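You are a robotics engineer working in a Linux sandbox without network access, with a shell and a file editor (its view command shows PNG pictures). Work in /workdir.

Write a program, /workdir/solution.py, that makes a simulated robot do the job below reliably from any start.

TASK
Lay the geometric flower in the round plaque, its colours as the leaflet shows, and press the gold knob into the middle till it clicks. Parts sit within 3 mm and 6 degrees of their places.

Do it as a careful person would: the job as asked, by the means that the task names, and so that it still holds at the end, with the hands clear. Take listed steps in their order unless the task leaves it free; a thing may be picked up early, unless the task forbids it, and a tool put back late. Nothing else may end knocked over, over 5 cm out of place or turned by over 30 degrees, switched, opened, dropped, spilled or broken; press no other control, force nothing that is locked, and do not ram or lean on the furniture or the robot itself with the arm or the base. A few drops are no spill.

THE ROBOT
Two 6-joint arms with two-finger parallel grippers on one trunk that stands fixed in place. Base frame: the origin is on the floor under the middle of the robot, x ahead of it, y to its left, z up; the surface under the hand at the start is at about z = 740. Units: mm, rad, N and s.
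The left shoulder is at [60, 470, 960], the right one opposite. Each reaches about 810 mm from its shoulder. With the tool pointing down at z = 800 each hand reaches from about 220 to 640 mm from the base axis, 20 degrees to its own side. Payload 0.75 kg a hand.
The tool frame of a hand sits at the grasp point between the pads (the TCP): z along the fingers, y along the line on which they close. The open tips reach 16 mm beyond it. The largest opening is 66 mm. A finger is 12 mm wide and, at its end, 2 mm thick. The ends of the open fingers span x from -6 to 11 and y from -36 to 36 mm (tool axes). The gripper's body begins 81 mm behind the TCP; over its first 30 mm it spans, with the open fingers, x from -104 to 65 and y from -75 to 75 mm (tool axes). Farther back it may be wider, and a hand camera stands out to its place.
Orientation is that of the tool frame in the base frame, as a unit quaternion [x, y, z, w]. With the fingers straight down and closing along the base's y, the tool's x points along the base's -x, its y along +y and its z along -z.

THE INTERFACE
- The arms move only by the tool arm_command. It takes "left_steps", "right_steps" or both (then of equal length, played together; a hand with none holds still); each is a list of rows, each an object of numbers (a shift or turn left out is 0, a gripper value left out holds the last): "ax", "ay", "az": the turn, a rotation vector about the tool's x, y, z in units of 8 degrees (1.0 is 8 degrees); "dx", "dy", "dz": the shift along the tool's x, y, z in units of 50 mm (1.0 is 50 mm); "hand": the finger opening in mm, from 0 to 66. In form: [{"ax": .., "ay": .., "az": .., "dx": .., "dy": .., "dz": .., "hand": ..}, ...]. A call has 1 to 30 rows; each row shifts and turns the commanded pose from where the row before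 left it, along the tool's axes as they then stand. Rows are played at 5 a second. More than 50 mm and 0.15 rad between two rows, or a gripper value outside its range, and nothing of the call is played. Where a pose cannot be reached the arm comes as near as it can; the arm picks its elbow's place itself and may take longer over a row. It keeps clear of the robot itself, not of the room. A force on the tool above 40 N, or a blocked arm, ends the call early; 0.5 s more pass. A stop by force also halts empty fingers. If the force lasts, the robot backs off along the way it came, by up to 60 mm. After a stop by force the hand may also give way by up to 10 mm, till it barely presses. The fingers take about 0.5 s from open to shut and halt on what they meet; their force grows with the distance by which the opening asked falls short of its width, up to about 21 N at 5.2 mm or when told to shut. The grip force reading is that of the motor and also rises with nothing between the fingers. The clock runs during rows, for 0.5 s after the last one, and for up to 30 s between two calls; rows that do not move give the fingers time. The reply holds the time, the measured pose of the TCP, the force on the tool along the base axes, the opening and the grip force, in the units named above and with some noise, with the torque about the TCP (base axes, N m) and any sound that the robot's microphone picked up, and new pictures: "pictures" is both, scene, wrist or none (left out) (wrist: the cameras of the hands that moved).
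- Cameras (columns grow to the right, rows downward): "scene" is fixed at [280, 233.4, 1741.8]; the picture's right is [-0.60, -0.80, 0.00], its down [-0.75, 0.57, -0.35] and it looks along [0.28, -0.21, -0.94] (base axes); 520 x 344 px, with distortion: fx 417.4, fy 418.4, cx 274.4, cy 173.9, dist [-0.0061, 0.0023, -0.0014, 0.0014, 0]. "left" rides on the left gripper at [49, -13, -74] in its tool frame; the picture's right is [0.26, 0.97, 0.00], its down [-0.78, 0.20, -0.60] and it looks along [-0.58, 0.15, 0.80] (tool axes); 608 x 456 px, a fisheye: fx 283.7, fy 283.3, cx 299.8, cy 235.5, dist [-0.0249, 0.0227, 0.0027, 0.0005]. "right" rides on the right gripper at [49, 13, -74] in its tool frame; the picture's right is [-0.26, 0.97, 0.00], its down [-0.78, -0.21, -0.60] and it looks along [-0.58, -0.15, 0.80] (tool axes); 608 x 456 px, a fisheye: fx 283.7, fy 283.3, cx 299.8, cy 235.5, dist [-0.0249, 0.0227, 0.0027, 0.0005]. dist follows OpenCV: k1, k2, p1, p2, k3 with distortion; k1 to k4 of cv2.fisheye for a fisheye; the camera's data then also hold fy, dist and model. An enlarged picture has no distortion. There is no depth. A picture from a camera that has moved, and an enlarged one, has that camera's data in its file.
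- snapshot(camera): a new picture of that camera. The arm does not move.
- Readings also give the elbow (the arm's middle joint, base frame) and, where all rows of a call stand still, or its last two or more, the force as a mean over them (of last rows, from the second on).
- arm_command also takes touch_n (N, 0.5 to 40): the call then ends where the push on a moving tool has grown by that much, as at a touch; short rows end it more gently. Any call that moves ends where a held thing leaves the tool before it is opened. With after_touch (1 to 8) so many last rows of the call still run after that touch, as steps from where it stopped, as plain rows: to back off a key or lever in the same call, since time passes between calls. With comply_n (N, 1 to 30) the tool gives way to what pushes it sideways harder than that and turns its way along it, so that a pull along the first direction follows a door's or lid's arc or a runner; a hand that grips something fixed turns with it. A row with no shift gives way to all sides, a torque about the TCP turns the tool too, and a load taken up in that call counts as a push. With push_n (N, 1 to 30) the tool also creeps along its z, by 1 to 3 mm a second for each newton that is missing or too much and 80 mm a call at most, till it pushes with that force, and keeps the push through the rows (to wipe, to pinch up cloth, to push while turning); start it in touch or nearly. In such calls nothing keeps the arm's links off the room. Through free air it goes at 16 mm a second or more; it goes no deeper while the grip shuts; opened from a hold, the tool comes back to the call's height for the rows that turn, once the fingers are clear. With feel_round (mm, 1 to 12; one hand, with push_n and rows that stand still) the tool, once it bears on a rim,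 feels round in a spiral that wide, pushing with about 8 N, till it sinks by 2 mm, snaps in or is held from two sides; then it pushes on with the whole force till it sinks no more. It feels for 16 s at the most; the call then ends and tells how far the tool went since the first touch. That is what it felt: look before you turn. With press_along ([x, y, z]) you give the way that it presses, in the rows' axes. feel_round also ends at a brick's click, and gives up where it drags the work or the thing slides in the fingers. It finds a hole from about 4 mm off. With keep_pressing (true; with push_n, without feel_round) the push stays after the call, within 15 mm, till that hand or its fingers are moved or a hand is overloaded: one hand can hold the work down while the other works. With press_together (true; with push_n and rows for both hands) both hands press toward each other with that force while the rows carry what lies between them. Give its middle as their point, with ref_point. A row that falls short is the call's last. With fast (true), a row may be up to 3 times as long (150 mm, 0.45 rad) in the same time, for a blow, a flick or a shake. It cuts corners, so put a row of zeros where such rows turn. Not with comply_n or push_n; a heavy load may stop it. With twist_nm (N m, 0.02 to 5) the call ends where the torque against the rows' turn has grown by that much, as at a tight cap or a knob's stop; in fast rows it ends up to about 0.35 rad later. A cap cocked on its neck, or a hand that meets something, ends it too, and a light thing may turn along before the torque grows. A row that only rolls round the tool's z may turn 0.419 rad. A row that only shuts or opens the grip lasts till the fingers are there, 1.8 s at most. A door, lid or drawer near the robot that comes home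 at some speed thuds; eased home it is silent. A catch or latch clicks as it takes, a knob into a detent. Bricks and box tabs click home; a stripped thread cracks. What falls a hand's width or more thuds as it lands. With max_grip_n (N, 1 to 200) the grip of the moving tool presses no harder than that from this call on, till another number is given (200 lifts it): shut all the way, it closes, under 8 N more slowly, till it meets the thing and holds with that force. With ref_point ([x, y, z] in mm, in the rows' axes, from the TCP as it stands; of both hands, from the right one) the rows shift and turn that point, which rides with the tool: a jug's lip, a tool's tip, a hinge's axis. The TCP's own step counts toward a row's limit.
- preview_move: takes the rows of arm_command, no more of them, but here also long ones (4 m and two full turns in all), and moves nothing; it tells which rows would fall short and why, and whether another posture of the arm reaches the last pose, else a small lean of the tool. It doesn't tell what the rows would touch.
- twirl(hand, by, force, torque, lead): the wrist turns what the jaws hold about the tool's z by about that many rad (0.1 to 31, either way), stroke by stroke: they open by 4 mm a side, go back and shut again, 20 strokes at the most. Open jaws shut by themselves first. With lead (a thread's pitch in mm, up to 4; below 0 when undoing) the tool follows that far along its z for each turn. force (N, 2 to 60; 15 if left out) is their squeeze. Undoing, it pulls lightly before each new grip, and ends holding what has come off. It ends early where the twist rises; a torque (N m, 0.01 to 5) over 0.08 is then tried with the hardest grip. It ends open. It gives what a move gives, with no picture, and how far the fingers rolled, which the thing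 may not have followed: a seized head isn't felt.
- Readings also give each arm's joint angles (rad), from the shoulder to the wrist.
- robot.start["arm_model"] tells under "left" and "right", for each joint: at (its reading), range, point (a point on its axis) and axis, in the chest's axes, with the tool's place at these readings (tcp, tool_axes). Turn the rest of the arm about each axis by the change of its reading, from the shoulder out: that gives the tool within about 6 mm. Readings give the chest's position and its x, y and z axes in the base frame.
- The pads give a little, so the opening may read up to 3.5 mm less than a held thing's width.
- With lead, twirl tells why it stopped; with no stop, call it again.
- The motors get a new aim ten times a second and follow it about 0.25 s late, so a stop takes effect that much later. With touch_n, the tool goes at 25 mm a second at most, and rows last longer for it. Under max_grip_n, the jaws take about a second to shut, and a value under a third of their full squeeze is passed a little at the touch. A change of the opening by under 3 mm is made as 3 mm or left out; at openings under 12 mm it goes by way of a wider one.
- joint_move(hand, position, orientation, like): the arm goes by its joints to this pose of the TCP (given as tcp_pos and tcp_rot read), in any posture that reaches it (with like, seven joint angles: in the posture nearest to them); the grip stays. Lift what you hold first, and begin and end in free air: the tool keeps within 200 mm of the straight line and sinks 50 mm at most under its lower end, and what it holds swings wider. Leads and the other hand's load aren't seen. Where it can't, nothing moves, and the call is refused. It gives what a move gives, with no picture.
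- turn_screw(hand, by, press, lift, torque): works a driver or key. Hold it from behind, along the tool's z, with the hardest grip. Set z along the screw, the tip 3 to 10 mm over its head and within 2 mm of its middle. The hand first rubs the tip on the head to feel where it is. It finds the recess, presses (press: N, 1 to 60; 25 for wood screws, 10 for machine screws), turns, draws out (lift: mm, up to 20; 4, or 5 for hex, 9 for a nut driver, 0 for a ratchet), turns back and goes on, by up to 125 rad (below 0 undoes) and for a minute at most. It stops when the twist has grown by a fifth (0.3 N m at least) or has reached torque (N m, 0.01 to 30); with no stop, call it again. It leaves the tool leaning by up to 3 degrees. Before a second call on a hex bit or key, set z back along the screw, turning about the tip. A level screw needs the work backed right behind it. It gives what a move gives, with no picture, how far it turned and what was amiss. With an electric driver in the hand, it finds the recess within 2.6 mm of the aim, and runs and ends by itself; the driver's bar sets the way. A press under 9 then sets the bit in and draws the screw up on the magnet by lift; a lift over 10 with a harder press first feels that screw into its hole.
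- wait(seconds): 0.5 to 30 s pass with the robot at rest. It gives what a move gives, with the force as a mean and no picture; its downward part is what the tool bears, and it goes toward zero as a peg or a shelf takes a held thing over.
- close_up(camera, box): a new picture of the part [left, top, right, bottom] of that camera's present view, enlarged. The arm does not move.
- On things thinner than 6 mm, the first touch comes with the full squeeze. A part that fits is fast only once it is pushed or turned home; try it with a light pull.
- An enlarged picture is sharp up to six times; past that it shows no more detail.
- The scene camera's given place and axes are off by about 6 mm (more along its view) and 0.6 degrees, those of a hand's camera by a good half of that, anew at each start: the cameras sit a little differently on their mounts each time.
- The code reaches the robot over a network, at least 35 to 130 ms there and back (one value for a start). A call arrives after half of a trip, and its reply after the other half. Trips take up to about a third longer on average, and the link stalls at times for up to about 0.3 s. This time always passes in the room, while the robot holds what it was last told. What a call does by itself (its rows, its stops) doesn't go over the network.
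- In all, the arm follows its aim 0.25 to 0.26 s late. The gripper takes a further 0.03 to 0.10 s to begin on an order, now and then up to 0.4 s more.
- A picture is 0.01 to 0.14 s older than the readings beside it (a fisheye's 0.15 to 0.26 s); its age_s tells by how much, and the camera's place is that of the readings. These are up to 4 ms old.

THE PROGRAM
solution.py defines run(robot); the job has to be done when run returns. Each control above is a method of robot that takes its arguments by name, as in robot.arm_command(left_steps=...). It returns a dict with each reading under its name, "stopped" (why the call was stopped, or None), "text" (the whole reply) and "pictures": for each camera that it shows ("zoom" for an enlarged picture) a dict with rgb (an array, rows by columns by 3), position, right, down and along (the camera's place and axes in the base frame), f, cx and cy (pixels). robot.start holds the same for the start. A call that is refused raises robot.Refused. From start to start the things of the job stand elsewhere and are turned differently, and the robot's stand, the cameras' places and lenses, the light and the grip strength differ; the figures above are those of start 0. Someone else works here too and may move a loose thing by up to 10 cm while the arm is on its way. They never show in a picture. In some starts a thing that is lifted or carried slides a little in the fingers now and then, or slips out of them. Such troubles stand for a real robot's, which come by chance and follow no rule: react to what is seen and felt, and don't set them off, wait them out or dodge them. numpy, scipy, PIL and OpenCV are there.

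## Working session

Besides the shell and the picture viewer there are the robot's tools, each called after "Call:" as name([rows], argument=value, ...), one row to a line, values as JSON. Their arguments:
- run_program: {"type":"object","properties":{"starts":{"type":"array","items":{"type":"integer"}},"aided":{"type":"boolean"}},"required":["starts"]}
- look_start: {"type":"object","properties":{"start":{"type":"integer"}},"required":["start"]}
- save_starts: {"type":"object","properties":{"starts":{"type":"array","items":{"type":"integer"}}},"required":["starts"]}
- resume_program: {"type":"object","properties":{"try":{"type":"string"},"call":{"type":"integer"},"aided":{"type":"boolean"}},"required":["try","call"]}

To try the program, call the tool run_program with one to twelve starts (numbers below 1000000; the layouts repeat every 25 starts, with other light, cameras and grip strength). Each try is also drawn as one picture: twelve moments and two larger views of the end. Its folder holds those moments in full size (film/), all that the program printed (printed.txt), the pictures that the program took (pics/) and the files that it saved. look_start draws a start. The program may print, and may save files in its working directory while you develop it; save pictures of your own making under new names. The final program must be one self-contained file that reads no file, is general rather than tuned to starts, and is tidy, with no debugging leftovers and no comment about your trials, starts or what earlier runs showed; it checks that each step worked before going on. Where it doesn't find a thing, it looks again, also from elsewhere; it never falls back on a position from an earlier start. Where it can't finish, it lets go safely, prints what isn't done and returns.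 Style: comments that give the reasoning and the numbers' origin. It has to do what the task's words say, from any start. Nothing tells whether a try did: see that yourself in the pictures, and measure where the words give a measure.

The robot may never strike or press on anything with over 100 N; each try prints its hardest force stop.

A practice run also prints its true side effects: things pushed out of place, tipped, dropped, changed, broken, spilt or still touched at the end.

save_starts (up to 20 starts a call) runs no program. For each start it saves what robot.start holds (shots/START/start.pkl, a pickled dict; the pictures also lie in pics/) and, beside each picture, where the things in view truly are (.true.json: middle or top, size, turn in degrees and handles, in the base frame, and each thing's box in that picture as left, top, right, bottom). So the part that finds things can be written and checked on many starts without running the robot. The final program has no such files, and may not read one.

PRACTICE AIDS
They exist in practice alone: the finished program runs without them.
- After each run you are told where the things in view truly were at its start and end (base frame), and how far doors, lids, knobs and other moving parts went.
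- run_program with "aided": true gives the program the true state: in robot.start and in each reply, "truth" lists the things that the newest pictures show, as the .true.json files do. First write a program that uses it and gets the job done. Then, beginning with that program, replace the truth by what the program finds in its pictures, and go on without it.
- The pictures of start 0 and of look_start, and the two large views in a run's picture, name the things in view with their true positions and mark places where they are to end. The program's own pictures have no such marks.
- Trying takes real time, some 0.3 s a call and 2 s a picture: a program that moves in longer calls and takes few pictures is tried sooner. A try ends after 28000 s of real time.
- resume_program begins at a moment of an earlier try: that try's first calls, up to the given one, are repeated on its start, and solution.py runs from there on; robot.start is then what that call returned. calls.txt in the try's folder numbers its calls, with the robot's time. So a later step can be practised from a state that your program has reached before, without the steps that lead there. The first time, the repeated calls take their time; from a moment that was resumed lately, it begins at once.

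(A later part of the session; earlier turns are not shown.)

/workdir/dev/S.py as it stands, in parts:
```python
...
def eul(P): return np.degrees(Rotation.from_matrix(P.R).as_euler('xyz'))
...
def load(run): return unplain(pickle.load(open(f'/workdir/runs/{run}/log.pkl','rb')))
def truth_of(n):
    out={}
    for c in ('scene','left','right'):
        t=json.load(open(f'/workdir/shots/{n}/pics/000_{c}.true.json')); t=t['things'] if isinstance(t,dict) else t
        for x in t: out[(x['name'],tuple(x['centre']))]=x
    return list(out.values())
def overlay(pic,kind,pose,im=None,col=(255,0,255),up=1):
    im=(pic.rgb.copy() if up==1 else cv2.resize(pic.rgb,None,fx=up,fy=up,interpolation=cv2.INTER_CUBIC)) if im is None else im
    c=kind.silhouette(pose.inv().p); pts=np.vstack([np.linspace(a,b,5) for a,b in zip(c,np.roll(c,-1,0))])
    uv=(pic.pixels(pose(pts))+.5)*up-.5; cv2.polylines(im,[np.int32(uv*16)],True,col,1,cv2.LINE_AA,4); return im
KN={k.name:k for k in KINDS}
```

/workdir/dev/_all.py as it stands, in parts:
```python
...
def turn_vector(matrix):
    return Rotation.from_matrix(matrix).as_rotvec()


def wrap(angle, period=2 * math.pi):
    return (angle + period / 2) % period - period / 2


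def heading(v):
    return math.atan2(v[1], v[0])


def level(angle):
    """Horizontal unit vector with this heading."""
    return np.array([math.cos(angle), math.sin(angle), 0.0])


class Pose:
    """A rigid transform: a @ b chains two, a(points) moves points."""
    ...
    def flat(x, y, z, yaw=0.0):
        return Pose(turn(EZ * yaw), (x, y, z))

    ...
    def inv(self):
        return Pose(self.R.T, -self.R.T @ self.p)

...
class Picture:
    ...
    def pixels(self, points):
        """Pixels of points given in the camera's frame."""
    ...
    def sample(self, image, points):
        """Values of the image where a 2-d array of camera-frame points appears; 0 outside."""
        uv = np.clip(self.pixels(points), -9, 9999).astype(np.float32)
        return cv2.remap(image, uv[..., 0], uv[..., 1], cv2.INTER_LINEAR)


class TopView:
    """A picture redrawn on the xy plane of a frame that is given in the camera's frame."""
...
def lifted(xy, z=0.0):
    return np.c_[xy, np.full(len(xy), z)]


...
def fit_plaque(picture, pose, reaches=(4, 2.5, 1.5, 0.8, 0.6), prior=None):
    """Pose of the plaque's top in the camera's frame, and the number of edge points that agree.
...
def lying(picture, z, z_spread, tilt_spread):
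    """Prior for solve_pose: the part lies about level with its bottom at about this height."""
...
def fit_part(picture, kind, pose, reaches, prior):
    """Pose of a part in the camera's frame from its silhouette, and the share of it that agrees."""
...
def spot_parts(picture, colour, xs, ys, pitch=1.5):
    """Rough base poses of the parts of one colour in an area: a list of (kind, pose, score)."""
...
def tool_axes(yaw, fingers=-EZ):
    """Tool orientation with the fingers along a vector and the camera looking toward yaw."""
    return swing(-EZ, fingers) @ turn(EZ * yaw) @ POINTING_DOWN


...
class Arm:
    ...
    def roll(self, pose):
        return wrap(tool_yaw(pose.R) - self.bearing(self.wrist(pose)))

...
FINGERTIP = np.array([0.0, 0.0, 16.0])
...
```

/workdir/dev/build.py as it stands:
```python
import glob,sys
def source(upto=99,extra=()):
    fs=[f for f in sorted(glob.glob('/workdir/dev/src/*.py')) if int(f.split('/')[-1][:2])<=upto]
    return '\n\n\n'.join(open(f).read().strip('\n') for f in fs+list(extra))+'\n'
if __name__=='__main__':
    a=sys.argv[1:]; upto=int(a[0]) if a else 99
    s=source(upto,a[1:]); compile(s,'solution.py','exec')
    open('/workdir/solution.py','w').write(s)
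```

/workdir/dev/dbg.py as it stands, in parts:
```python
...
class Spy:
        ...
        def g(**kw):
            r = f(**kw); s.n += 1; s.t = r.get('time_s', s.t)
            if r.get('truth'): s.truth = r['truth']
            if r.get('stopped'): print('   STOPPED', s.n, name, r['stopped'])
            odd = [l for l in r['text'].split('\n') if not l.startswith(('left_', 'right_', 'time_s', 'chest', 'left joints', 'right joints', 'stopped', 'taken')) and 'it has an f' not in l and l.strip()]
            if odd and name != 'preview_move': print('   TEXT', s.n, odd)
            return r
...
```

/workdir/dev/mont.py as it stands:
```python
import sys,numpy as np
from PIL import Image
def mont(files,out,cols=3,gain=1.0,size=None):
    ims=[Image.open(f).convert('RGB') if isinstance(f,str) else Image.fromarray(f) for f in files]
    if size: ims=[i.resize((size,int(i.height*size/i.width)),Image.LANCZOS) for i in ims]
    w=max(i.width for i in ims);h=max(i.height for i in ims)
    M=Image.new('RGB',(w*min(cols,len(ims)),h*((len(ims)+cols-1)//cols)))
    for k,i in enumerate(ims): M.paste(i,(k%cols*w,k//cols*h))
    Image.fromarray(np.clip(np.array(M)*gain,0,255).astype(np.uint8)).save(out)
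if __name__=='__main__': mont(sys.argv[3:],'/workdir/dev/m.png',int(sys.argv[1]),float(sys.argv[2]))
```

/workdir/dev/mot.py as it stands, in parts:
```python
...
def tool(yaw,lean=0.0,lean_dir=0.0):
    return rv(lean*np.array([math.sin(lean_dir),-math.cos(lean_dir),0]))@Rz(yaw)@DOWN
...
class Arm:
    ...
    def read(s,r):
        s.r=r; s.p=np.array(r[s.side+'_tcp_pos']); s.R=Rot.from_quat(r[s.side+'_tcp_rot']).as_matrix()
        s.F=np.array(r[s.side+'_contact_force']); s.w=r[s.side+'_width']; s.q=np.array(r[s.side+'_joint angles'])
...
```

View /workdir/dev/m.png

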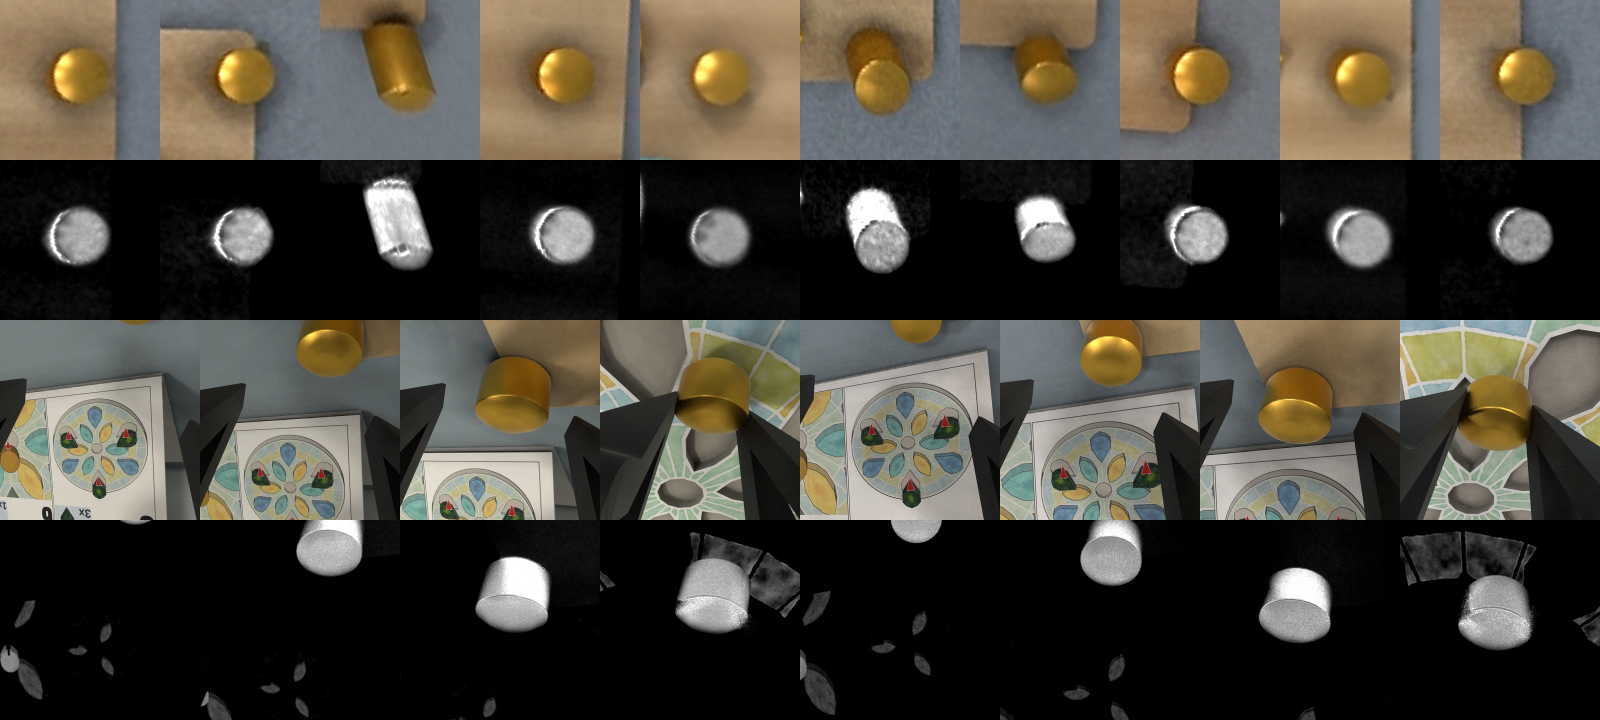

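```bash
cd /workdir/dev; cat > t.py <<'E'
from S import *
ims=[]
W={'009_start4':([138,136,127],[108,107,98]),'009_start13':([137,133,130],[139,137,128]),'009_start7':([138,136,130],[138,136,130])}
for run in W:
    for e in load(run):
        if e['tag'] not in ('loose','at'): continue
        kind=KN[e['name']]; t=e['truth']; p=e['pic']; p.white=np.array(W[run][kind.turns==1],np.float32); c=t['centre']
        f=[s for s in spot_parts(p,kind.colour,(c[0]-90,c[0]+90),(c[1]-90,c[1]+90))]
        if not f: print(run,e['tag'],e['name'],'none'); continue
        k,pose,score=min(f,key=lambda s:np.linalg.norm(s[1].p[:2]-c[:2]))
        t0=time.time()
        q,a=fit_part(p,kind,p.pose.inv()@pose,(6,4,2.5),lying(p,745,0.7,0.02))
        q,a=fit_part(p,kind,q,(2.5,1.5,1,0.7),lying(p,745,25,1.0)); B=p.pose@q
        mid=B([-7.9 if kind.turns==1 else 0,0,kind.height/2])
        print(run[4:],e['tag'],e['name'][:6],k is kind,round(score,2),round(a,2),(mid-c).round(1),'z',c[2],eul(B)[:2].round(1),round(math.degrees(wrap(B.yaw-math.radians(t['yaw']),2*math.pi/kind.turns)),1))
        if a<0.6 or B.tilt>0.1:
            uv=(p.pixels(q([0,0,8]))).astype(int)*2; im=overlay(p,kind,q,up=2); im=np.pad(im,((150,150),(150,150),(0,0)))[uv[1]:uv[1]+300,uv[0]:uv[0]+300]; ims.append(im)
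print(time.time()-t0,len(ims)); mont(ims[:20],'m.png',5,1.5)
E
python3 t.py
```

```text
start4 loose yellow True 0.87 0.88 [ 4.3 -1.5 -3.4] z 754.0 [3.2 3.5] -1.3
start4 loose yellow True 0.86 0.88 [ 4.4 -1.2 -3.4] z 754.0 [-2.9  0.2] -1.2
start4 loose yellow True 0.82 0.93 [ 3.   0.3 -4.3] z 754.0 [-3.5 10.9] -0.9
start4 loose yellow True 0.79 0.95 [ 3.1  0.4 -4.1] z 754.0 [-5.2 11.2] -1.5
start4 loose yellow True 0.86 0.97 [ 4.1 -0.1 -2.8] z 754.0 [ 0.5 -2.4] -0.6
start4 loose yellow True 0.86 1.0 [ 4.4 -0.1 -3. ] z 754.0 [ 0.7 -1.6] -0.6
start4 at yellow True 0.87 0.96 [ 5.  -0.2 -3.2] z 754.0 [ 0.7 -1.9] -0.6
start4 loose teal p True 0.86 1.0 [ 3.5 -1.8 -2.5] z 754.0 [-1.1  1.7] -1.1
start4 loose teal p True 0.83 1.0 [ 3.5 -1.5 -2.4] z 754.0 [-0.9  0.8] -1.0
start4 loose teal p True 0.85 1.0 [ 3.5 -0.2 -3.2] z 754.0 [ 0.3 -1. ] -0.6
start4 loose teal p True 0.84 1.0 [ 3.5  0.1 -2.7] z 754.0 [ 0.8 -0.9] -0.4
start4 loose teal p True 0.85 1.0 [ 4.2 -0.3 -3.2] z 754.0 [ 0.6 -1.4] -0.4
start4 loose teal p True 0.85 1.0 [ 4.1 -0.4 -2.9] z 754.0 [ 0.6 -0.9] -0.5
start4 at teal p True 0.83 0.93 [ 4.7 -0.3 -3. ] z 754.0 [ 0.7 -0.9] -0.3
start4 loose gold k True 0.6 0.66 [ 7.3 -3.8 -8.6] z 756.0 [  8.5 -13.2] -0.8
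start4 loose gold k True 0.59 0.5 [10.5 -5.  -9.7] z 756.0 [-1.3  5.4] -3.3
start4 at gold k True 0.57 0.59 [10.2 -4.8 -6.9] z 756.0 [-1.7  3.6] 3.8
start4 loose blue p True 0.85 0.98 [ 1.2  0.9 -3.8] z 754.0 [-1.  -1.8] 0.3
start4 loose blue p True 0.83 0.99 [ 0.9  1.4 -3.8] z 754.0 [ 0.6 -0.6] 0.4
start4 loose blue p True 0.83 0.87 [-2.1  0.5 -4. ] z 754.0 [10.3  5.9] -3.1
start4 loose blue p True 0.81 0.85 [-2.2  0.5 -4. ] z 754.0 [10.5 10.9] -3.0
start4 loose blue p True 0.84 0.96 [-1.2  0.7 -3.1] z 754.0 [-0.4 -0.8] -0.3
start4 loose blue p True 0.82 0.98 [-1.2  0.7 -3.4] z 754.0 [ 0.5 -1.1] -0.0
start4 at blue p True 0.82 0.99 [-1.4  1.1 -3. ] z 754.0 [ 0.9 -0.3] -0.2
start4 loose green  True 0.84 0.98 [-1.6  1.8 -6. ] z 753.0 [16.  -0.8] -0.7
start4 loose green  True 0.87 0.98 [-2.   1.8 -5.6] z 753.0 [16.7  0.2] -0.5
start4 loose green  True 0.74 0.98 [-2.8  0.5 -3.2] z 754.0 [1.2 0.7] -0.1
start4 loose green  True 0.73 1.0 [-2.7  1.  -3.2] z 754.0 [0.3 1. ] -0.1
start4 loose green  True 0.7 0.89 [-4.7  0.4 -4.2] z 754.0 [-0.6 -2.1] -0.7
start4 loose green  True 0.74 0.89 [-4.7  0.9 -3.3] z 754.0 [1.1 0.9] -0.4
start4 at green  True 0.82 0.92 [-4.5  0.9 -3.4] z 754.0 [1.8 0.3] -0.1
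start13 loose yellow True 0.87 0.99 [ 2.8 -3.  -3. ] z 754.0 [-0.4  1.6] -0.9
start13 loose yellow True 0.84 0.99 [ 2.9 -3.1 -2.8] z 754.0 [-0.   1.4] -0.9
start13 loose yellow True 0.89 0.99 [ 2.6 -1.8 -2.2] z 754.0 [-0.2  2.7] -0.2
start13 loose yellow True 0.87 0.98 [ 3.3 -2.2 -2.7] z 754.0 [2.4 0.5] -0.7
start13 loose yellow True 0.76 0.95 [ 4.  -0.1 -2.9] z 748.0 [ 0.6 -2.9] -0.5
start13 loose yellow True 0.72 0.99 [ 4.1 -0.1 -3.1] z 748.0 [-0.7 -0.6] -0.7
start13 at yellow False 0.71 1.0 [ 4.1 -0.3 -2.7] z 748.0 [-0.3 -0.6] -0.7
start13 loose teal p True 0.87 0.99 [ 3.8 -1.2 -4.1] z 754.0 [-0.5 -1.9] -0.5
start13 loose teal p True 0.85 1.0 [ 3.6 -1.1 -3.1] z 754.0 [-0.2 -0.4] -0.4
start13 loose teal p True 0.86 1.0 [ 3.1 -0.5 -3.3] z 754.0 [ 0.1 -1.3] -0.5
start13 loose teal p True 0.85 1.0 [ 3.1 -0.2 -2.8] z 754.0 [-0.6 -0.2] -0.7
start13 loose teal p True 0.86 1.0 [ 3.7 -0.9 -3.6] z 754.0 [0.4 1.5] -0.4
start13 loose teal p True 0.86 0.98 [ 3.6 -0.7 -2.8] z 754.0 [0.5 0.4] -0.5
start13 at teal p True 0.83 0.98 [ 3.7 -0.8 -2.3] z 754.0 [-0.   0.2] -0.4
start13 loose gold k True 0.63 0.86 [ 6.4 -3.4 -8.9] z 756.0 [ -5.  -12.7] 3.8
start13 loose gold k True 0.63 0.75 [ 7.  -3.7 -8.9] z 756.0 [  2.9 -14.2] 3.0
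start13 at gold k True 0.54 0.55 [  7.8  -2.6 -11.8] z 756.0 [ 1.  -5.4] 4.3
start13 loose blue p True 0.84 1.0 [-0.8  0.9 -3.1] z 754.0 [-0.8 -1. ] -0.3
start13 loose blue p True 0.83 0.99 [-0.8  0.6 -2.5] z 754.0 [-0.4 -1.3] -0.1
start13 loose blue p True 0.82 0.98 [ 0.7  0.  -3. ] z 754.0 [-0.2 -1.6] -0.2
start13 loose blue p True 0.83 1.0 [ 0.8  0.  -2.6] z 754.0 [-0.2 -0.1] -0.2
start13 loose blue p True 0.86 1.0 [-1.1  1.2 -3.1] z 754.0 [-0.6 -1.2] -0.3
start13 loose blue p True 0.85 0.98 [-1.2  1.6 -2.6] z 754.0 [-0.3 -1.4] -0.0
start13 at blue p True 0.83 0.99 [-1.   1.6 -2.4] z 754.0 [-0.4 -1.7] -0.1
start13 loose green  True 0.83 0.97 [-0.1 -1.5 -3.4] z 754.0 [ 0.2 -0.7] -0.6
start13 loose green  True 0.83 0.96 [-0.  -1.2 -2.8] z 754.0 [ 0.1 -0.7] -0.5
start13 loose green  True 0.84 1.0 [ 1.5  1.4 -3.7] z 754.0 [ 0.3 -1.2] 0.1
start13 loose green  True 0.87 1.0 [ 1.2  1.7 -3.1] z 754.0 [ 0.7 -0.2] 0.1
start13 loose green  True 0.77 1.0 [ 0.4 -0.1 -3.1] z 754.0 [ 0.7 -0.6] -0.3
start13 loose green  True 0.81 1.0 [ 0.4  0.2 -2.9] z 754.0 [ 0.8 -0.5] -0.4
start13 at green  True 0.83 0.98 [ 0.4  0.1 -2.8] z 754.0 [ 1.1 -0.8] -0.7
start7 loose yellow True 0.9 0.98 [ 2.5 -2.7 -2. ] z 753.0 [21.1  7.8] -1.4
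start7 loose yellow True 0.91 0.9 [ 2.8 -2.4 -2.5] z 753.0 [22.7  8.7] -1.0
start7 loose yellow True 0.89 0.96 [ 1.2 -2.  -1. ] z 754.0 [1.4 3.3] -0.7
start7 loose yellow True 0.88 0.92 [ 1.3 -2.2 -1.4] z 754.0 [ 2.3 -0.3] -0.7
start7 loose yellow True 0.89 0.99 [ 0.6 -0.8 -1.6] z 754.0 [ 1.1 -4. ] 0.0
start7 loose yellow True 0.89 0.97 [ 1.4 -0.5 -2.3] z 754.0 [-0.8 -1.6] -0.4
start7 at yellow True 0.89 0.96 [ 1.5 -0.4 -1.9] z 754.0 [-0.6 -1.9] -0.3
0.028542518615722656 14
```

```bash
cd /workdir/dev; cat > t.py <<'E'
from S import *
print([(t['name'],t.get('size'),t['centre'][2]) for t in truth_of(0)][:16:1])
ims=[]
for n in [1,2,5,7,9,12,15,16]:
    d=load(f'010_start{n}')[0]; p=d['plaque']
    P,k=fit_plaque(p,p.pose.inv()@d['guess'],(5,4,4,2.5,1.5,.8,.6))
    eye=P.inv().p; a0=heading(eye)+math.pi; r=np.arange(116,132,.1)
    out=[]
    for a in (a0,a0+1.2,a0-1.2):
        pts=np.stack([r[:,None]*level(a+da) for da in np.linspace(-.2,.2,41)])
        prof=p.sample(p.rgb.astype(np.float32),P(pts)).mean((0,2)); g=-np.gradient(prof); out.append(round(r[g.argmax()],1))
    print(n,out,eye.round())
print(open('k3.py').read()[:1500])
E
python3 t.py
```

```text
[('round plaque', [248.0, 248.0, 22.0], 751.0), ('yellow petal', [56.0, 25.0, 17.0], 754.0), ('teal petal', [56.0, 25.0, 17.0], 754.0), ('yellow petal', [56.0, 25.0, 17.0], 754.0), ('teal petal', [56.0, 25.0, 17.0], 754.0), ('yellow petal', [56.0, 25.0, 17.0], 754.0), ('teal petal', [56.0, 25.0, 17.0], 754.0), ('blue petal', [56.0, 36.0, 17.0], 754.0), ('green petal', [56.0, 36.0, 17.0], 754.0), ('blue petal', [56.0, 36.0, 17.0], 754.0), ('green petal', [56.0, 36.0, 17.0], 754.0), ('blue petal', [56.0, 36.0, 17.0], 752.0), ('green petal', [56.0, 36.0, 17.0], 754.0), ('gold knob', [28.0, 28.0, 21.0], 756.0), ('slim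 petal board', [200.0, 230.0, 6.0], 743.0)]
1 [np.float64(123.9), np.float64(123.9), np.float64(123.9)] [ -48.  474. 1136.]
2 [np.float64(123.8), np.float64(123.9), np.float64(123.8)] [-227.  319. 1369.]
5 [np.float64(123.9), np.float64(123.8), np.float64(123.9)] [-270.  341. 1314.]
7 [np.float64(123.8), np.float64(124.0), np.float64(124.0)] [-83. 315. 991.]
9 [np.float64(123.8), np.float64(123.9), np.float64(123.9)] [-512.  -95. 1318.]
12 [np.float64(123.8), np.float64(123.8), np.float64(123.9)] [-147.  214.  986.]
15 [np.float64(124.0), np.float64(123.9), np.float64(124.1)] [-339.  268. 1307.]
16 [np.float64(123.8), np.float64(123.9), np.float64(123.8)] [-185.  248. 1059.]
exec(open('k2.py').read().split('for run,c0')[0])
def ik(m,T,q):
    q=np.array(q,float); idx=[0,1,3,4,5,6]
    for it in range(8):
        F=fk(m,q); e=np.r_[T.p-F.p,turn_vector(T.R@F.R.T)]; J=[]
        for k in idx:
            d=q.copy(); d[k]+=1e-5; G=fk(m,d); J.append(np.r_[G.p-F.p,turn_vector(G.R@F.R.T)]/1e-5)
        q[idx]+=np.linalg.solve(np.array(J).T,e)
    return q
if __name__=='__main__':
  for run,st in (('006_start13',13),('006_start4',4)):
    am=pickle.load(open(f'../shots/{st}/start.pkl','rb'))['arm_model']
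    D=pickle.load(open(f'kin_{run}.pkl','rb'))
    for side in ('right','left'):
        last=None; E=[];V=[]
        for x in D:
            if x[0]!=side: continue
            qm=ik(am[side],Pose(Rotation.from_quat(x[3]).as_matrix(),x[2]),x[1]); qc=ik(am[side],Pose(x[8],x[7]),x[1])
            if last is not None: E.append(1000*(qm-qc)); V.append(1000*(qm-last))
            last=qm
        E=np.array(E);V=np.array(V)
        for k in (0,1,3,4,5,6):
            a=E[V[:,k]>15,k]; b=E[V[:,k]<-15,k]
            print(run,side,k,'mrad after +: %.1f±%.1f  after -: %.1f±%.1f'%(a.mean(),a.std(),b.mean(),b.std()))
```

```bash
cd /workdir/dev; cat > t.py <<'E'
from S import *
ims=[]
W={'009_start4':([138,136,127],[108,107,98]),'009_start13':([137,133,130],[139,137,128]),'009_start7':([138,136,130],[138,136,130])}
for run in ('009_start13',):
    for e in load(run):
        if e['tag'] not in ('at',): continue
        kind=KN[e['name']]; t=e['truth']; p=e['pic']; z=e['zoom']; z.white=p.white=np.array(W[run][kind.turns==1],np.float32); c=t['centre']
        f=[s for s in spot_parts(p,kind.colour,(c[0]-90,c[0]+90),(c[1]-90,c[1]+90))]
        k,pose,score=min(f,key=lambda s:np.linalg.norm(s[1].p[:2]-c[:2]))
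        q,a=fit_part(p,kind,p.pose.inv()@pose,(6,4,2.5),lying(p,745,0.7,0.02))
        q,a=fit_part(p,kind,q,(2.5,1.5,1,0.7),lying(p,745,25,1.0)); B=p.pose@q
        q,a=fit_part(z,kind,z.pose.inv()@B,(2.5,1.5,1,0.7,.5),lying(z,745,25,1.0)); B2=z.pose@q
        print(e['name'],B.p,B2.p,eul(B),eul(B2),a,'in tool',(z.tool.inv()@B2).p,'tool',z.tool.p)
        im=overlay(z,kind,q,up=2); uv=(z.pixels(q(lifted(kind.outline,kind.height)))+.5)*2-.5
        for u in uv: cv2.circle(im,tuple(np.int32(u)),2,(255,255,255),-1)
        uv=(z.pixels(q([-5*(kind.turns==1),0,8]))).astype(int)*2; im=np.pad(im,((420,420),(420,420),(0,0)))[uv[1]:uv[1]+840,uv[0]+130:uv[0]+710]; ims.append(im)
mont(ims[1:4],'m.png',3,1.7)
E
python3 t.py
```

```text
yellow petal [403.15 353.72 736.98] [403.11 353.97 737.28] [-0.29 -0.59 10.26] [ 0.22 -0.66 10.54] 1.0 in tool [-4.7   1.37 26.52] tool [398.61 352.17 763.8 ]
teal petal [481.7  254.17 743.39] [481.57 254.39 743.81] [ -0.04   0.23 174.57] [ -0.28   0.7  174.57] 0.9895833333333334 in tool [-4.1   0.71 26.03] tool [477.46 254.34 769.85]
gold knob [658.26 167.17 734.48] [658.1  166.51 736.76] [  0.98  -5.42 114.25] [ 5.3  -1.65 90.95] 0.6071428571428571 in tool [ 3.27  0.93 32.13] tool [649.86 169.88 767.81]
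blue petal [ 478.93 -320.27  743.49] [ 478.69 -320.29  743.96] [-0.38 -1.73 83.91] [-0.22 -1.41 83.95] 0.9905660377358491 in tool [-4.31 -2.87 24.02] tool [ 475.81 -324.11  768.06]
green petal [ 495.44 -264.29  743.04] [ 495.41 -264.01  743.77] [  1.15  -0.84 174.27] [  0.94  -0.3  174.47] 1.0 in tool [-0.7   0.06 27.04] tool [ 494.86 -263.87  770.81]
```

View /workdir/dev/m.png

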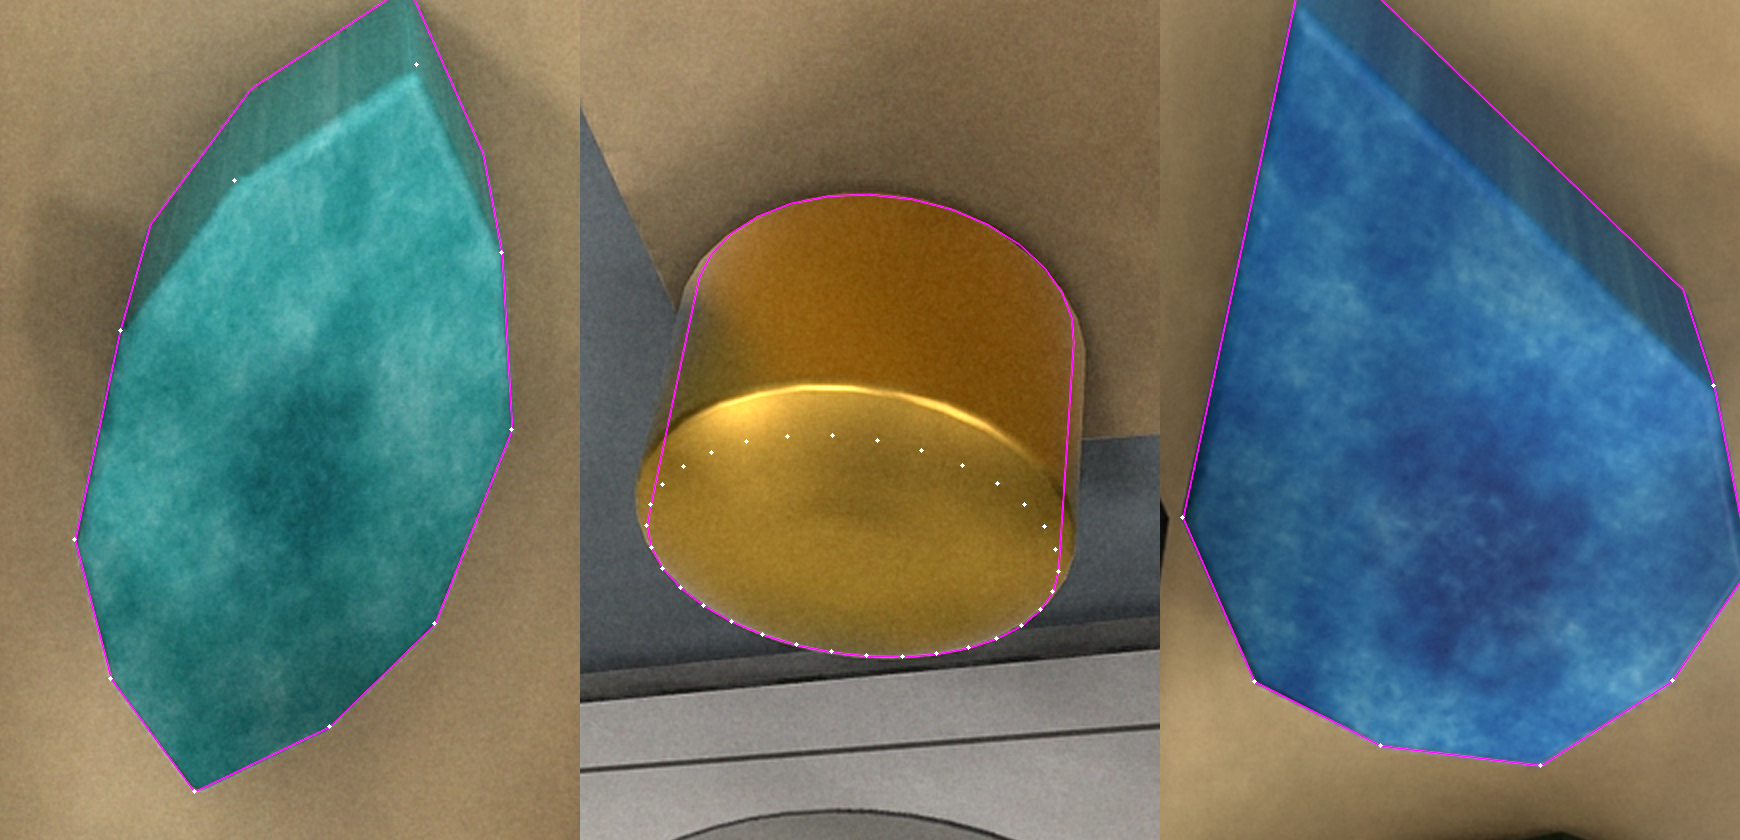

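```bash
cd /workdir/dev; python3 k3.py 2>&1 | tail -24; python3 - <<'E'
from S import *
W={'009_start4':([138,136,127],[108,107,98]),'009_start13':([137,133,130],[139,137,128])}
for run in W:
    L=load(run)
    for e in L:
        if e['tag'] not in ('held','over') or e['name']=='gold knob': continue
        kind=KN[e['name']]; z=e['zoom']; z.white=np.array(W[run][kind.turns==1],np.float32)
        best=None
        for flip in (0,math.pi)[:3-kind.turns]:
            H=Pose(tool_axes(flip),[0,0,25]).inv()
            q,a=fit_part(z,kind,z.pose.inv()@z.tool@H,(6,5,4,2.5,1.5,1,.7,.5),None)
            if best is None or a>best[0]: best=(a,q,flip)
        a,q,flip=best; G=(z.tool.inv()@z.pose@q).inv()
        print(run,e['tag'],e['name'],round(a,2),'tip in part',G(FINGERTIP),'rot',np.degrees(turn_vector(G.R@tool_axes(flip).T)))
E
```

```text
006_start13 right 0 mrad after +: 0.2±0.0  after -: -0.6±0.9
006_start13 right 1 mrad after +: -1.9±3.1  after -: 27.5±5.1
006_start13 right 3 mrad after +: -11.8±5.2  after -: -0.4±5.2
006_start13 right 4 mrad after +: nan±nan  after -: nan±nan
006_start13 right 5 mrad after +: 2.3±4.5  after -: 7.8±3.4
006_start13 right 6 mrad after +: 0.1±4.8  after -: 6.7±4.5
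006_start13 left 0 mrad after +: -3.0±0.0  after -: -1.4±0.1
006_start13 left 1 mrad after +: -0.7±2.6  after -: 24.4±2.7
006_start13 left 3 mrad after +: -12.4±6.5  after -: -7.2±5.1
006_start13 left 4 mrad after +: nan±nan  after -: nan±nan
006_start13 left 5 mrad after +: 8.1±4.5  after -: 12.1±5.1
006_start13 left 6 mrad after +: -8.2±4.6  after -: -0.3±4.9
006_start4 right 0 mrad after +: 1.1±0.0  after -: 1.2±1.0
006_start4 right 1 mrad after +: -1.3±2.0  after -: 27.6±4.3
006_start4 right 3 mrad after +: -12.7±5.3  after -: 0.2±4.4
006_start4 right 4 mrad after +: nan±nan  after -: nan±nan
006_start4 right 5 mrad after +: 4.3±3.7  after -: 8.8±4.0
006_start4 right 6 mrad after +: 0.0±4.0  after -: 5.5±4.1
006_start4 left 0 mrad after +: -1.0±0.0  after -: -2.3±3.2
006_start4 left 1 mrad after +: 0.4±3.4  after -: 28.6±1.9
006_start4 left 3 mrad after +: -13.7±4.2  after -: -7.0±6.0
006_start4 left 4 mrad after +: nan±nan  after -: nan±nan
006_start4 left 5 mrad after +: 7.0±5.1  after -: 10.0±4.4
006_start4 left 6 mrad after +: -9.1±5.4  after -: -2.4±4.8
009_start4 held yellow petal 0.96 tip in part [-4.43 -0.64 10.35] rot [-1.53  1.31 -0.35]
009_start4 over yellow petal 0.94 tip in part [-4.39 -0.56 10.42] rot [-2.29  1.67 -0.58]
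009_start4 held teal petal 0.58 tip in part [-3.41 -0.22  8.5 ] rot [-2.   20.12 -2.54]
009_start4 over teal petal 0.95 tip in part [-3.88 -0.57 10.59] rot [-2.54  1.8   0.04]
009_start4 held blue petal 0.87 tip in part [-4.39 -0.23  6.44] rot [-1.42  1.32  0.15]
009_start4 over blue petal 0.89 tip in part [-4.34 -0.26  6.39] rot [-1.05  1.8   0.19]
009_start4 held green petal 0.76 tip in part [ 0.46 -0.41  9.54] rot [ 1.17  2.05 -0.36]
009_start4 over green petal 0.8 tip in part [ 0.57 -0.44  9.47] rot [ 1.5   2.14 -0.29]
009_start13 held yellow petal 0.94 tip in part [-4.42 -0.8  10.35] rot [-0.72  1.08  0.31]
009_start13 over yellow petal 0.92 tip in part [-4.34 -0.73 10.25] rot [-1.34  1.1   0.18]
009_start13 held teal petal 0.81 tip in part [-4.31 -0.73  8.83] rot [-1.02  1.    0.7 ]
009_start13 over teal petal 0.86 tip in part [-4.39 -0.72  8.6 ] rot [ 0.4  -0.01  1.05]
009_start13 held blue petal 0.89 tip in part [-4.06 -0.49  8.16] rot [ 1.35  1.83 -0.19]
009_start13 over blue petal 0.91 tip in part [-3.79 -0.54  8.  ] rot [ 2.17  2.12 -0.13]
009_start13 held green petal 0.81 tip in part [ 1.1   0.66 10.62] rot [-1.25 -0.53  0.8 ]
009_start13 over green petal 0.95 tip in part [ 1.03  0.62 10.38] rot [-0.9  -0.36  0.63]
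```

```bash
cd /workdir/dev; cat > t.py <<'E'
from S import *
A=[];b=[]
for n in [1,2,3,5,7,8,9,12,15,16]:
    d=load(f'010_start{n}')[0]; p=d['plaque']
    P,k=fit_plaque(p,p.pose.inv()@d['guess'],(5,4,4,2.5,1.5,.8,.6)); B=p.pose@P
    T=[t for t in truth_of(n) if t['name']=='round plaque'][0]
    p=d['plain']; p.pose=Pose.flat(*T['centre'][:2],762,B.yaw)@B.inv()@p.pose
    v=TopView(p,p.pose.inv()@Pose.flat(0,0,740),(40,330),(-40,40),2.0); g=v.rgb.mean((0,2)); 
    ok=v.rgb.min((0,2))>0; dg=np.gradient(g)*ok*np.roll(ok,2); x=40+2*dg.argmax(); e=p.pose.p
    print(n,e.round(),x,g[max(0,dg.argmax()-4)].round(),g[dg.argmax()+4].round(),[round(x+(e[0]-x)*(z-740)/(e[2]-740)) for z in (780,820,860,900)])
E
python3 t.py; grep -l -i "preview" ../runs/*/calls.txt; grep -h -i "itself\|clear of" ../runs/00[2-8]*/printed.txt | cut -c1-260 | sort | uniq -c | sort -rn | head -8
```

```text
1 [ 224.  337. 1898.] 196 40.0 60.0 [197, 198, 199, 200]
2 [ 175.  291. 2131.] 198 42.0 62.0 [197, 197, 196, 195]
3 [ 247. -706. 1385.] 176 37.0 37.0 [180, 185, 189, 194]
5 [ 154.  106. 2076.] 184 31.0 41.0 [183, 182, 181, 180]
7 [ 328.  225. 1753.] 196 59.0 93.0 [201, 206, 212, 217]
8 [ 376. -664. 1658.] 174 26.0 46.0 [183, 192, 200, 209]
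9 [ 160. -290. 2080.] 182 35.0 49.0 [181, 181, 180, 179]
12 [ 317.  105. 1748.] 196 48.0 74.0 [201, 206, 210, 215]
15 [ 125. -121. 2069.] 198 46.0 69.0 [196, 194, 191, 189]
16 [ 255.   66. 1821.] 236 81.0 94.0 [237, 237, 238, 239]
../runs/006_start13/calls.txt
../runs/006_start4/calls.txt
```

```bash
cd /workdir; grep -n -A12 "preview_move" runs/006_start4/solution.py | cut -c1-220 | head -30; head -c 1500 runs/006_start4/printed.txt; cd dev; python3 - <<'E'
from S import *
ims=[]
for n in (3,8):
    p=load(f'010_start{n}')[0]['plain']; im=cv2.resize(np.clip(p.rgb*2.6,0,255).astype(np.uint8),None,fx=2,fy=2)
    for x,z,c in ((180,860,(255,0,0)),(180,800,(0,255,0)),(180,740,(0,0,255))):
        uv=p.pixels(p.pose.inv()(np.array([[x,y,z] for y in np.linspace(-300,560,30)])))*2; cv2.polylines(im,[np.int32(uv)],False,c,1)
    ims.append(im[:,:600])
mont(ims,'m.png',2,1)
E
```

```text
101:                    r=robot.preview_move(right_steps=rows); print(yaw,x,z,r['text'][:200])
102-        for A,sg,O in ((R,-1,L),(L,1,R)):
103-            O.go([300,-sg*500,950],tool(0),tag='park')
104-            for xy in ([380,sg*40],[460,sg*100],[330,-sg*20],[480,sg*180]):
105-                a0=math.atan2(xy[1]-sg*470,xy[0]-60)
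106-                for dy in (0,-1.2,-2.4,-1.2,0,1.2,2.4,1.2):
107-                    A.go([*xy,rng.uniform(830,880)],tool(a0+dy,rng.uniform(0,0.25),a0),tag='cal',hold=2,pictures='wrist')
108-    finally: dump()
park left t 3.6 cmd [300. 500. 950.] err [ 0.4 -2.7  0.5] rot [-0.8  -0.11  0.  ] F [0.2 0.5 1.3] w 65.9 0.0 None []
side right t 6.9 cmd [ 400. -100.  900.] err [-2.4  0.   1.6] rot [-0.23  0.25  0.08] F [-4.1 -5.2 -0.4] w 65.9 0.1 None []
back right t 9.7 cmd [ 400. -100.  830.] err [1.1 2.9 5.4] rot [ 0.43 -0.19  0.23] F [ 0.3 -0.6  1.6] w 65.9 0.1 None []
side right t 12.6 cmd [ 400. -100.  830.] err [0.6 1.9 2.6] rot [ 0.32 -0.17  0.33] F [ 0.7 -0.7  0.1] w 65.9 0.0 None []
side right t 15.8 cmd [ 400. -100.  830.] err [0.7 1.3 2. ] rot [ 0.11 -0.23  0.11] F [0.8 1.  1.5] w 65.9 0.1 None []
0 300 775 every row is in reach
0 280 775 every row is in reach
0 260 775 every row is in reach
0 240 775 every row is in reach
0 220 775 every row is in reach
0 200 775 right hand would fall short: row 1 (row 1: the arm would meet the robot's body; short by 4.0 mm and 0.0 rad; no clear posture reaches the last pose from here; it does with the tool turned by [-0.192, 
0.8 300 775 every row is in reach
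0.8 280 775 every row is in reach
0.8 260 775 every row is in reach
0.8 240 775 every row is in reach
0.8 220 775 right hand would fall short: row 1 (row 1: the arm would meet the robot's body; short by 16.0 mm and 0.07 rad; no clear posture reaches the last pose from here; it does with the tool turned by [0.0, 0
0.8 200 775 right hand would fall short: row 1 (row 1: the arm would meet the robot's body; short by 34.0 mm and 0.122 rad; no clear posture reaches the last pose from here)
1.5
```

```bash
cd /workdir; grep -E "^-?[0-9.]+ [0-9]+ 7" runs/006_start4/printed.txt | grep -v "every row" | cut -c1-140; sed -n 94,100p runs/006_start4/solution.py | cut -c1-200; grep -E "^-?[0-9.]+ [0-9]+ 7" runs/006_start4/printed.txt | cut -d' ' -f1 | uniq | xargs; echo; grep -E "^-?[0-9.]+ [0-9]+ 7" runs/006_start13/printed.txt | grep -v "every row" | cut -c1-140
```

```text
0 200 775 right hand would fall short: row 1 (row 1: the arm would meet the robot's body; short by 4.0 mm and 0.0 rad; no clear posture reac
0.8 220 775 right hand would fall short: row 1 (row 1: the arm would meet the robot's body; short by 16.0 mm and 0.07 rad; no clear posture 
0.8 200 775 right hand would fall short: row 1 (row 1: the arm would meet the robot's body; short by 34.0 mm and 0.122 rad; no clear posture
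1.57 220 775 right hand would fall short: row 1 (row 1: the arm would meet the robot's body; short by 19.0 mm and 0.157 rad; no clear postur
1.57 200 775 right hand would fall short: row 1 (row 1: the arm would meet the robot's body; short by 41.0 mm and 0.297 rad; no clear postur
2.4 220 775 right hand would fall short: row 1 (row 1: the arm would meet the robot's body; short by 19.0 mm and 0.244 rad; no clear posture
2.4 200 775 right hand would fall short: row 1 (row 1: the arm would meet the robot's body; short by 40.0 mm and 0.454 rad; no clear posture
3.0 200 775 right hand would fall short: row 1 (row 1: the arm would meet the robot's body; short by 28.0 mm and 0.401 rad; no clear posture
        R.go([400,-100,830],tool(2.8),tag='back',pictures='both')
        R.go([400,-100,830],tool(1.5),tag='side')
        R.go([400,-100,830],tool(0),tag='side')
        for yaw in (0,0.8,1.57,2.4,3.0):
            for z in (775,):
                for x in (300,280,260,240,220,200):
                    rows=R.rows([x,-50,z],tool(yaw),step=1000,astep=10)
0 0.8 1.57 2.4 3.0

0.8 220 775 right hand would fall short: row 1 (row 1: the arm would meet the robot's body; short by 16.0 mm and 0.07 rad; no clear posture 
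0.8 200 775 right hand would fall short: row 1 (row 1: the arm would meet the robot's body; short by 34.0 mm and 0.122 rad; no clear posture
1.57 220 775 right hand would fall short: row 1 (row 1: the arm would meet the robot's body; short by 18.0 mm and 0.157 rad; no clear postur
1.57 200 775 right hand would fall short: row 1 (row 1: the arm would meet the robot's body; short by 40.0 mm and 0.297 rad; no clear postur
2.4 220 775 right hand would fall short: row 1 (row 1: the arm would meet the robot's body; short by 18.0 mm and 0.227 rad; no clear posture
2.4 200 775 right hand would fall short: row 1 (row 1: the arm would meet the robot's body; short by 39.0 mm and 0.436 rad; no clear posture
3.0 200 775 right hand would fall short: row 1 (row 1: the arm would meet the robot's body; short by 27.0 mm and 0.384 rad; no clear posture
```

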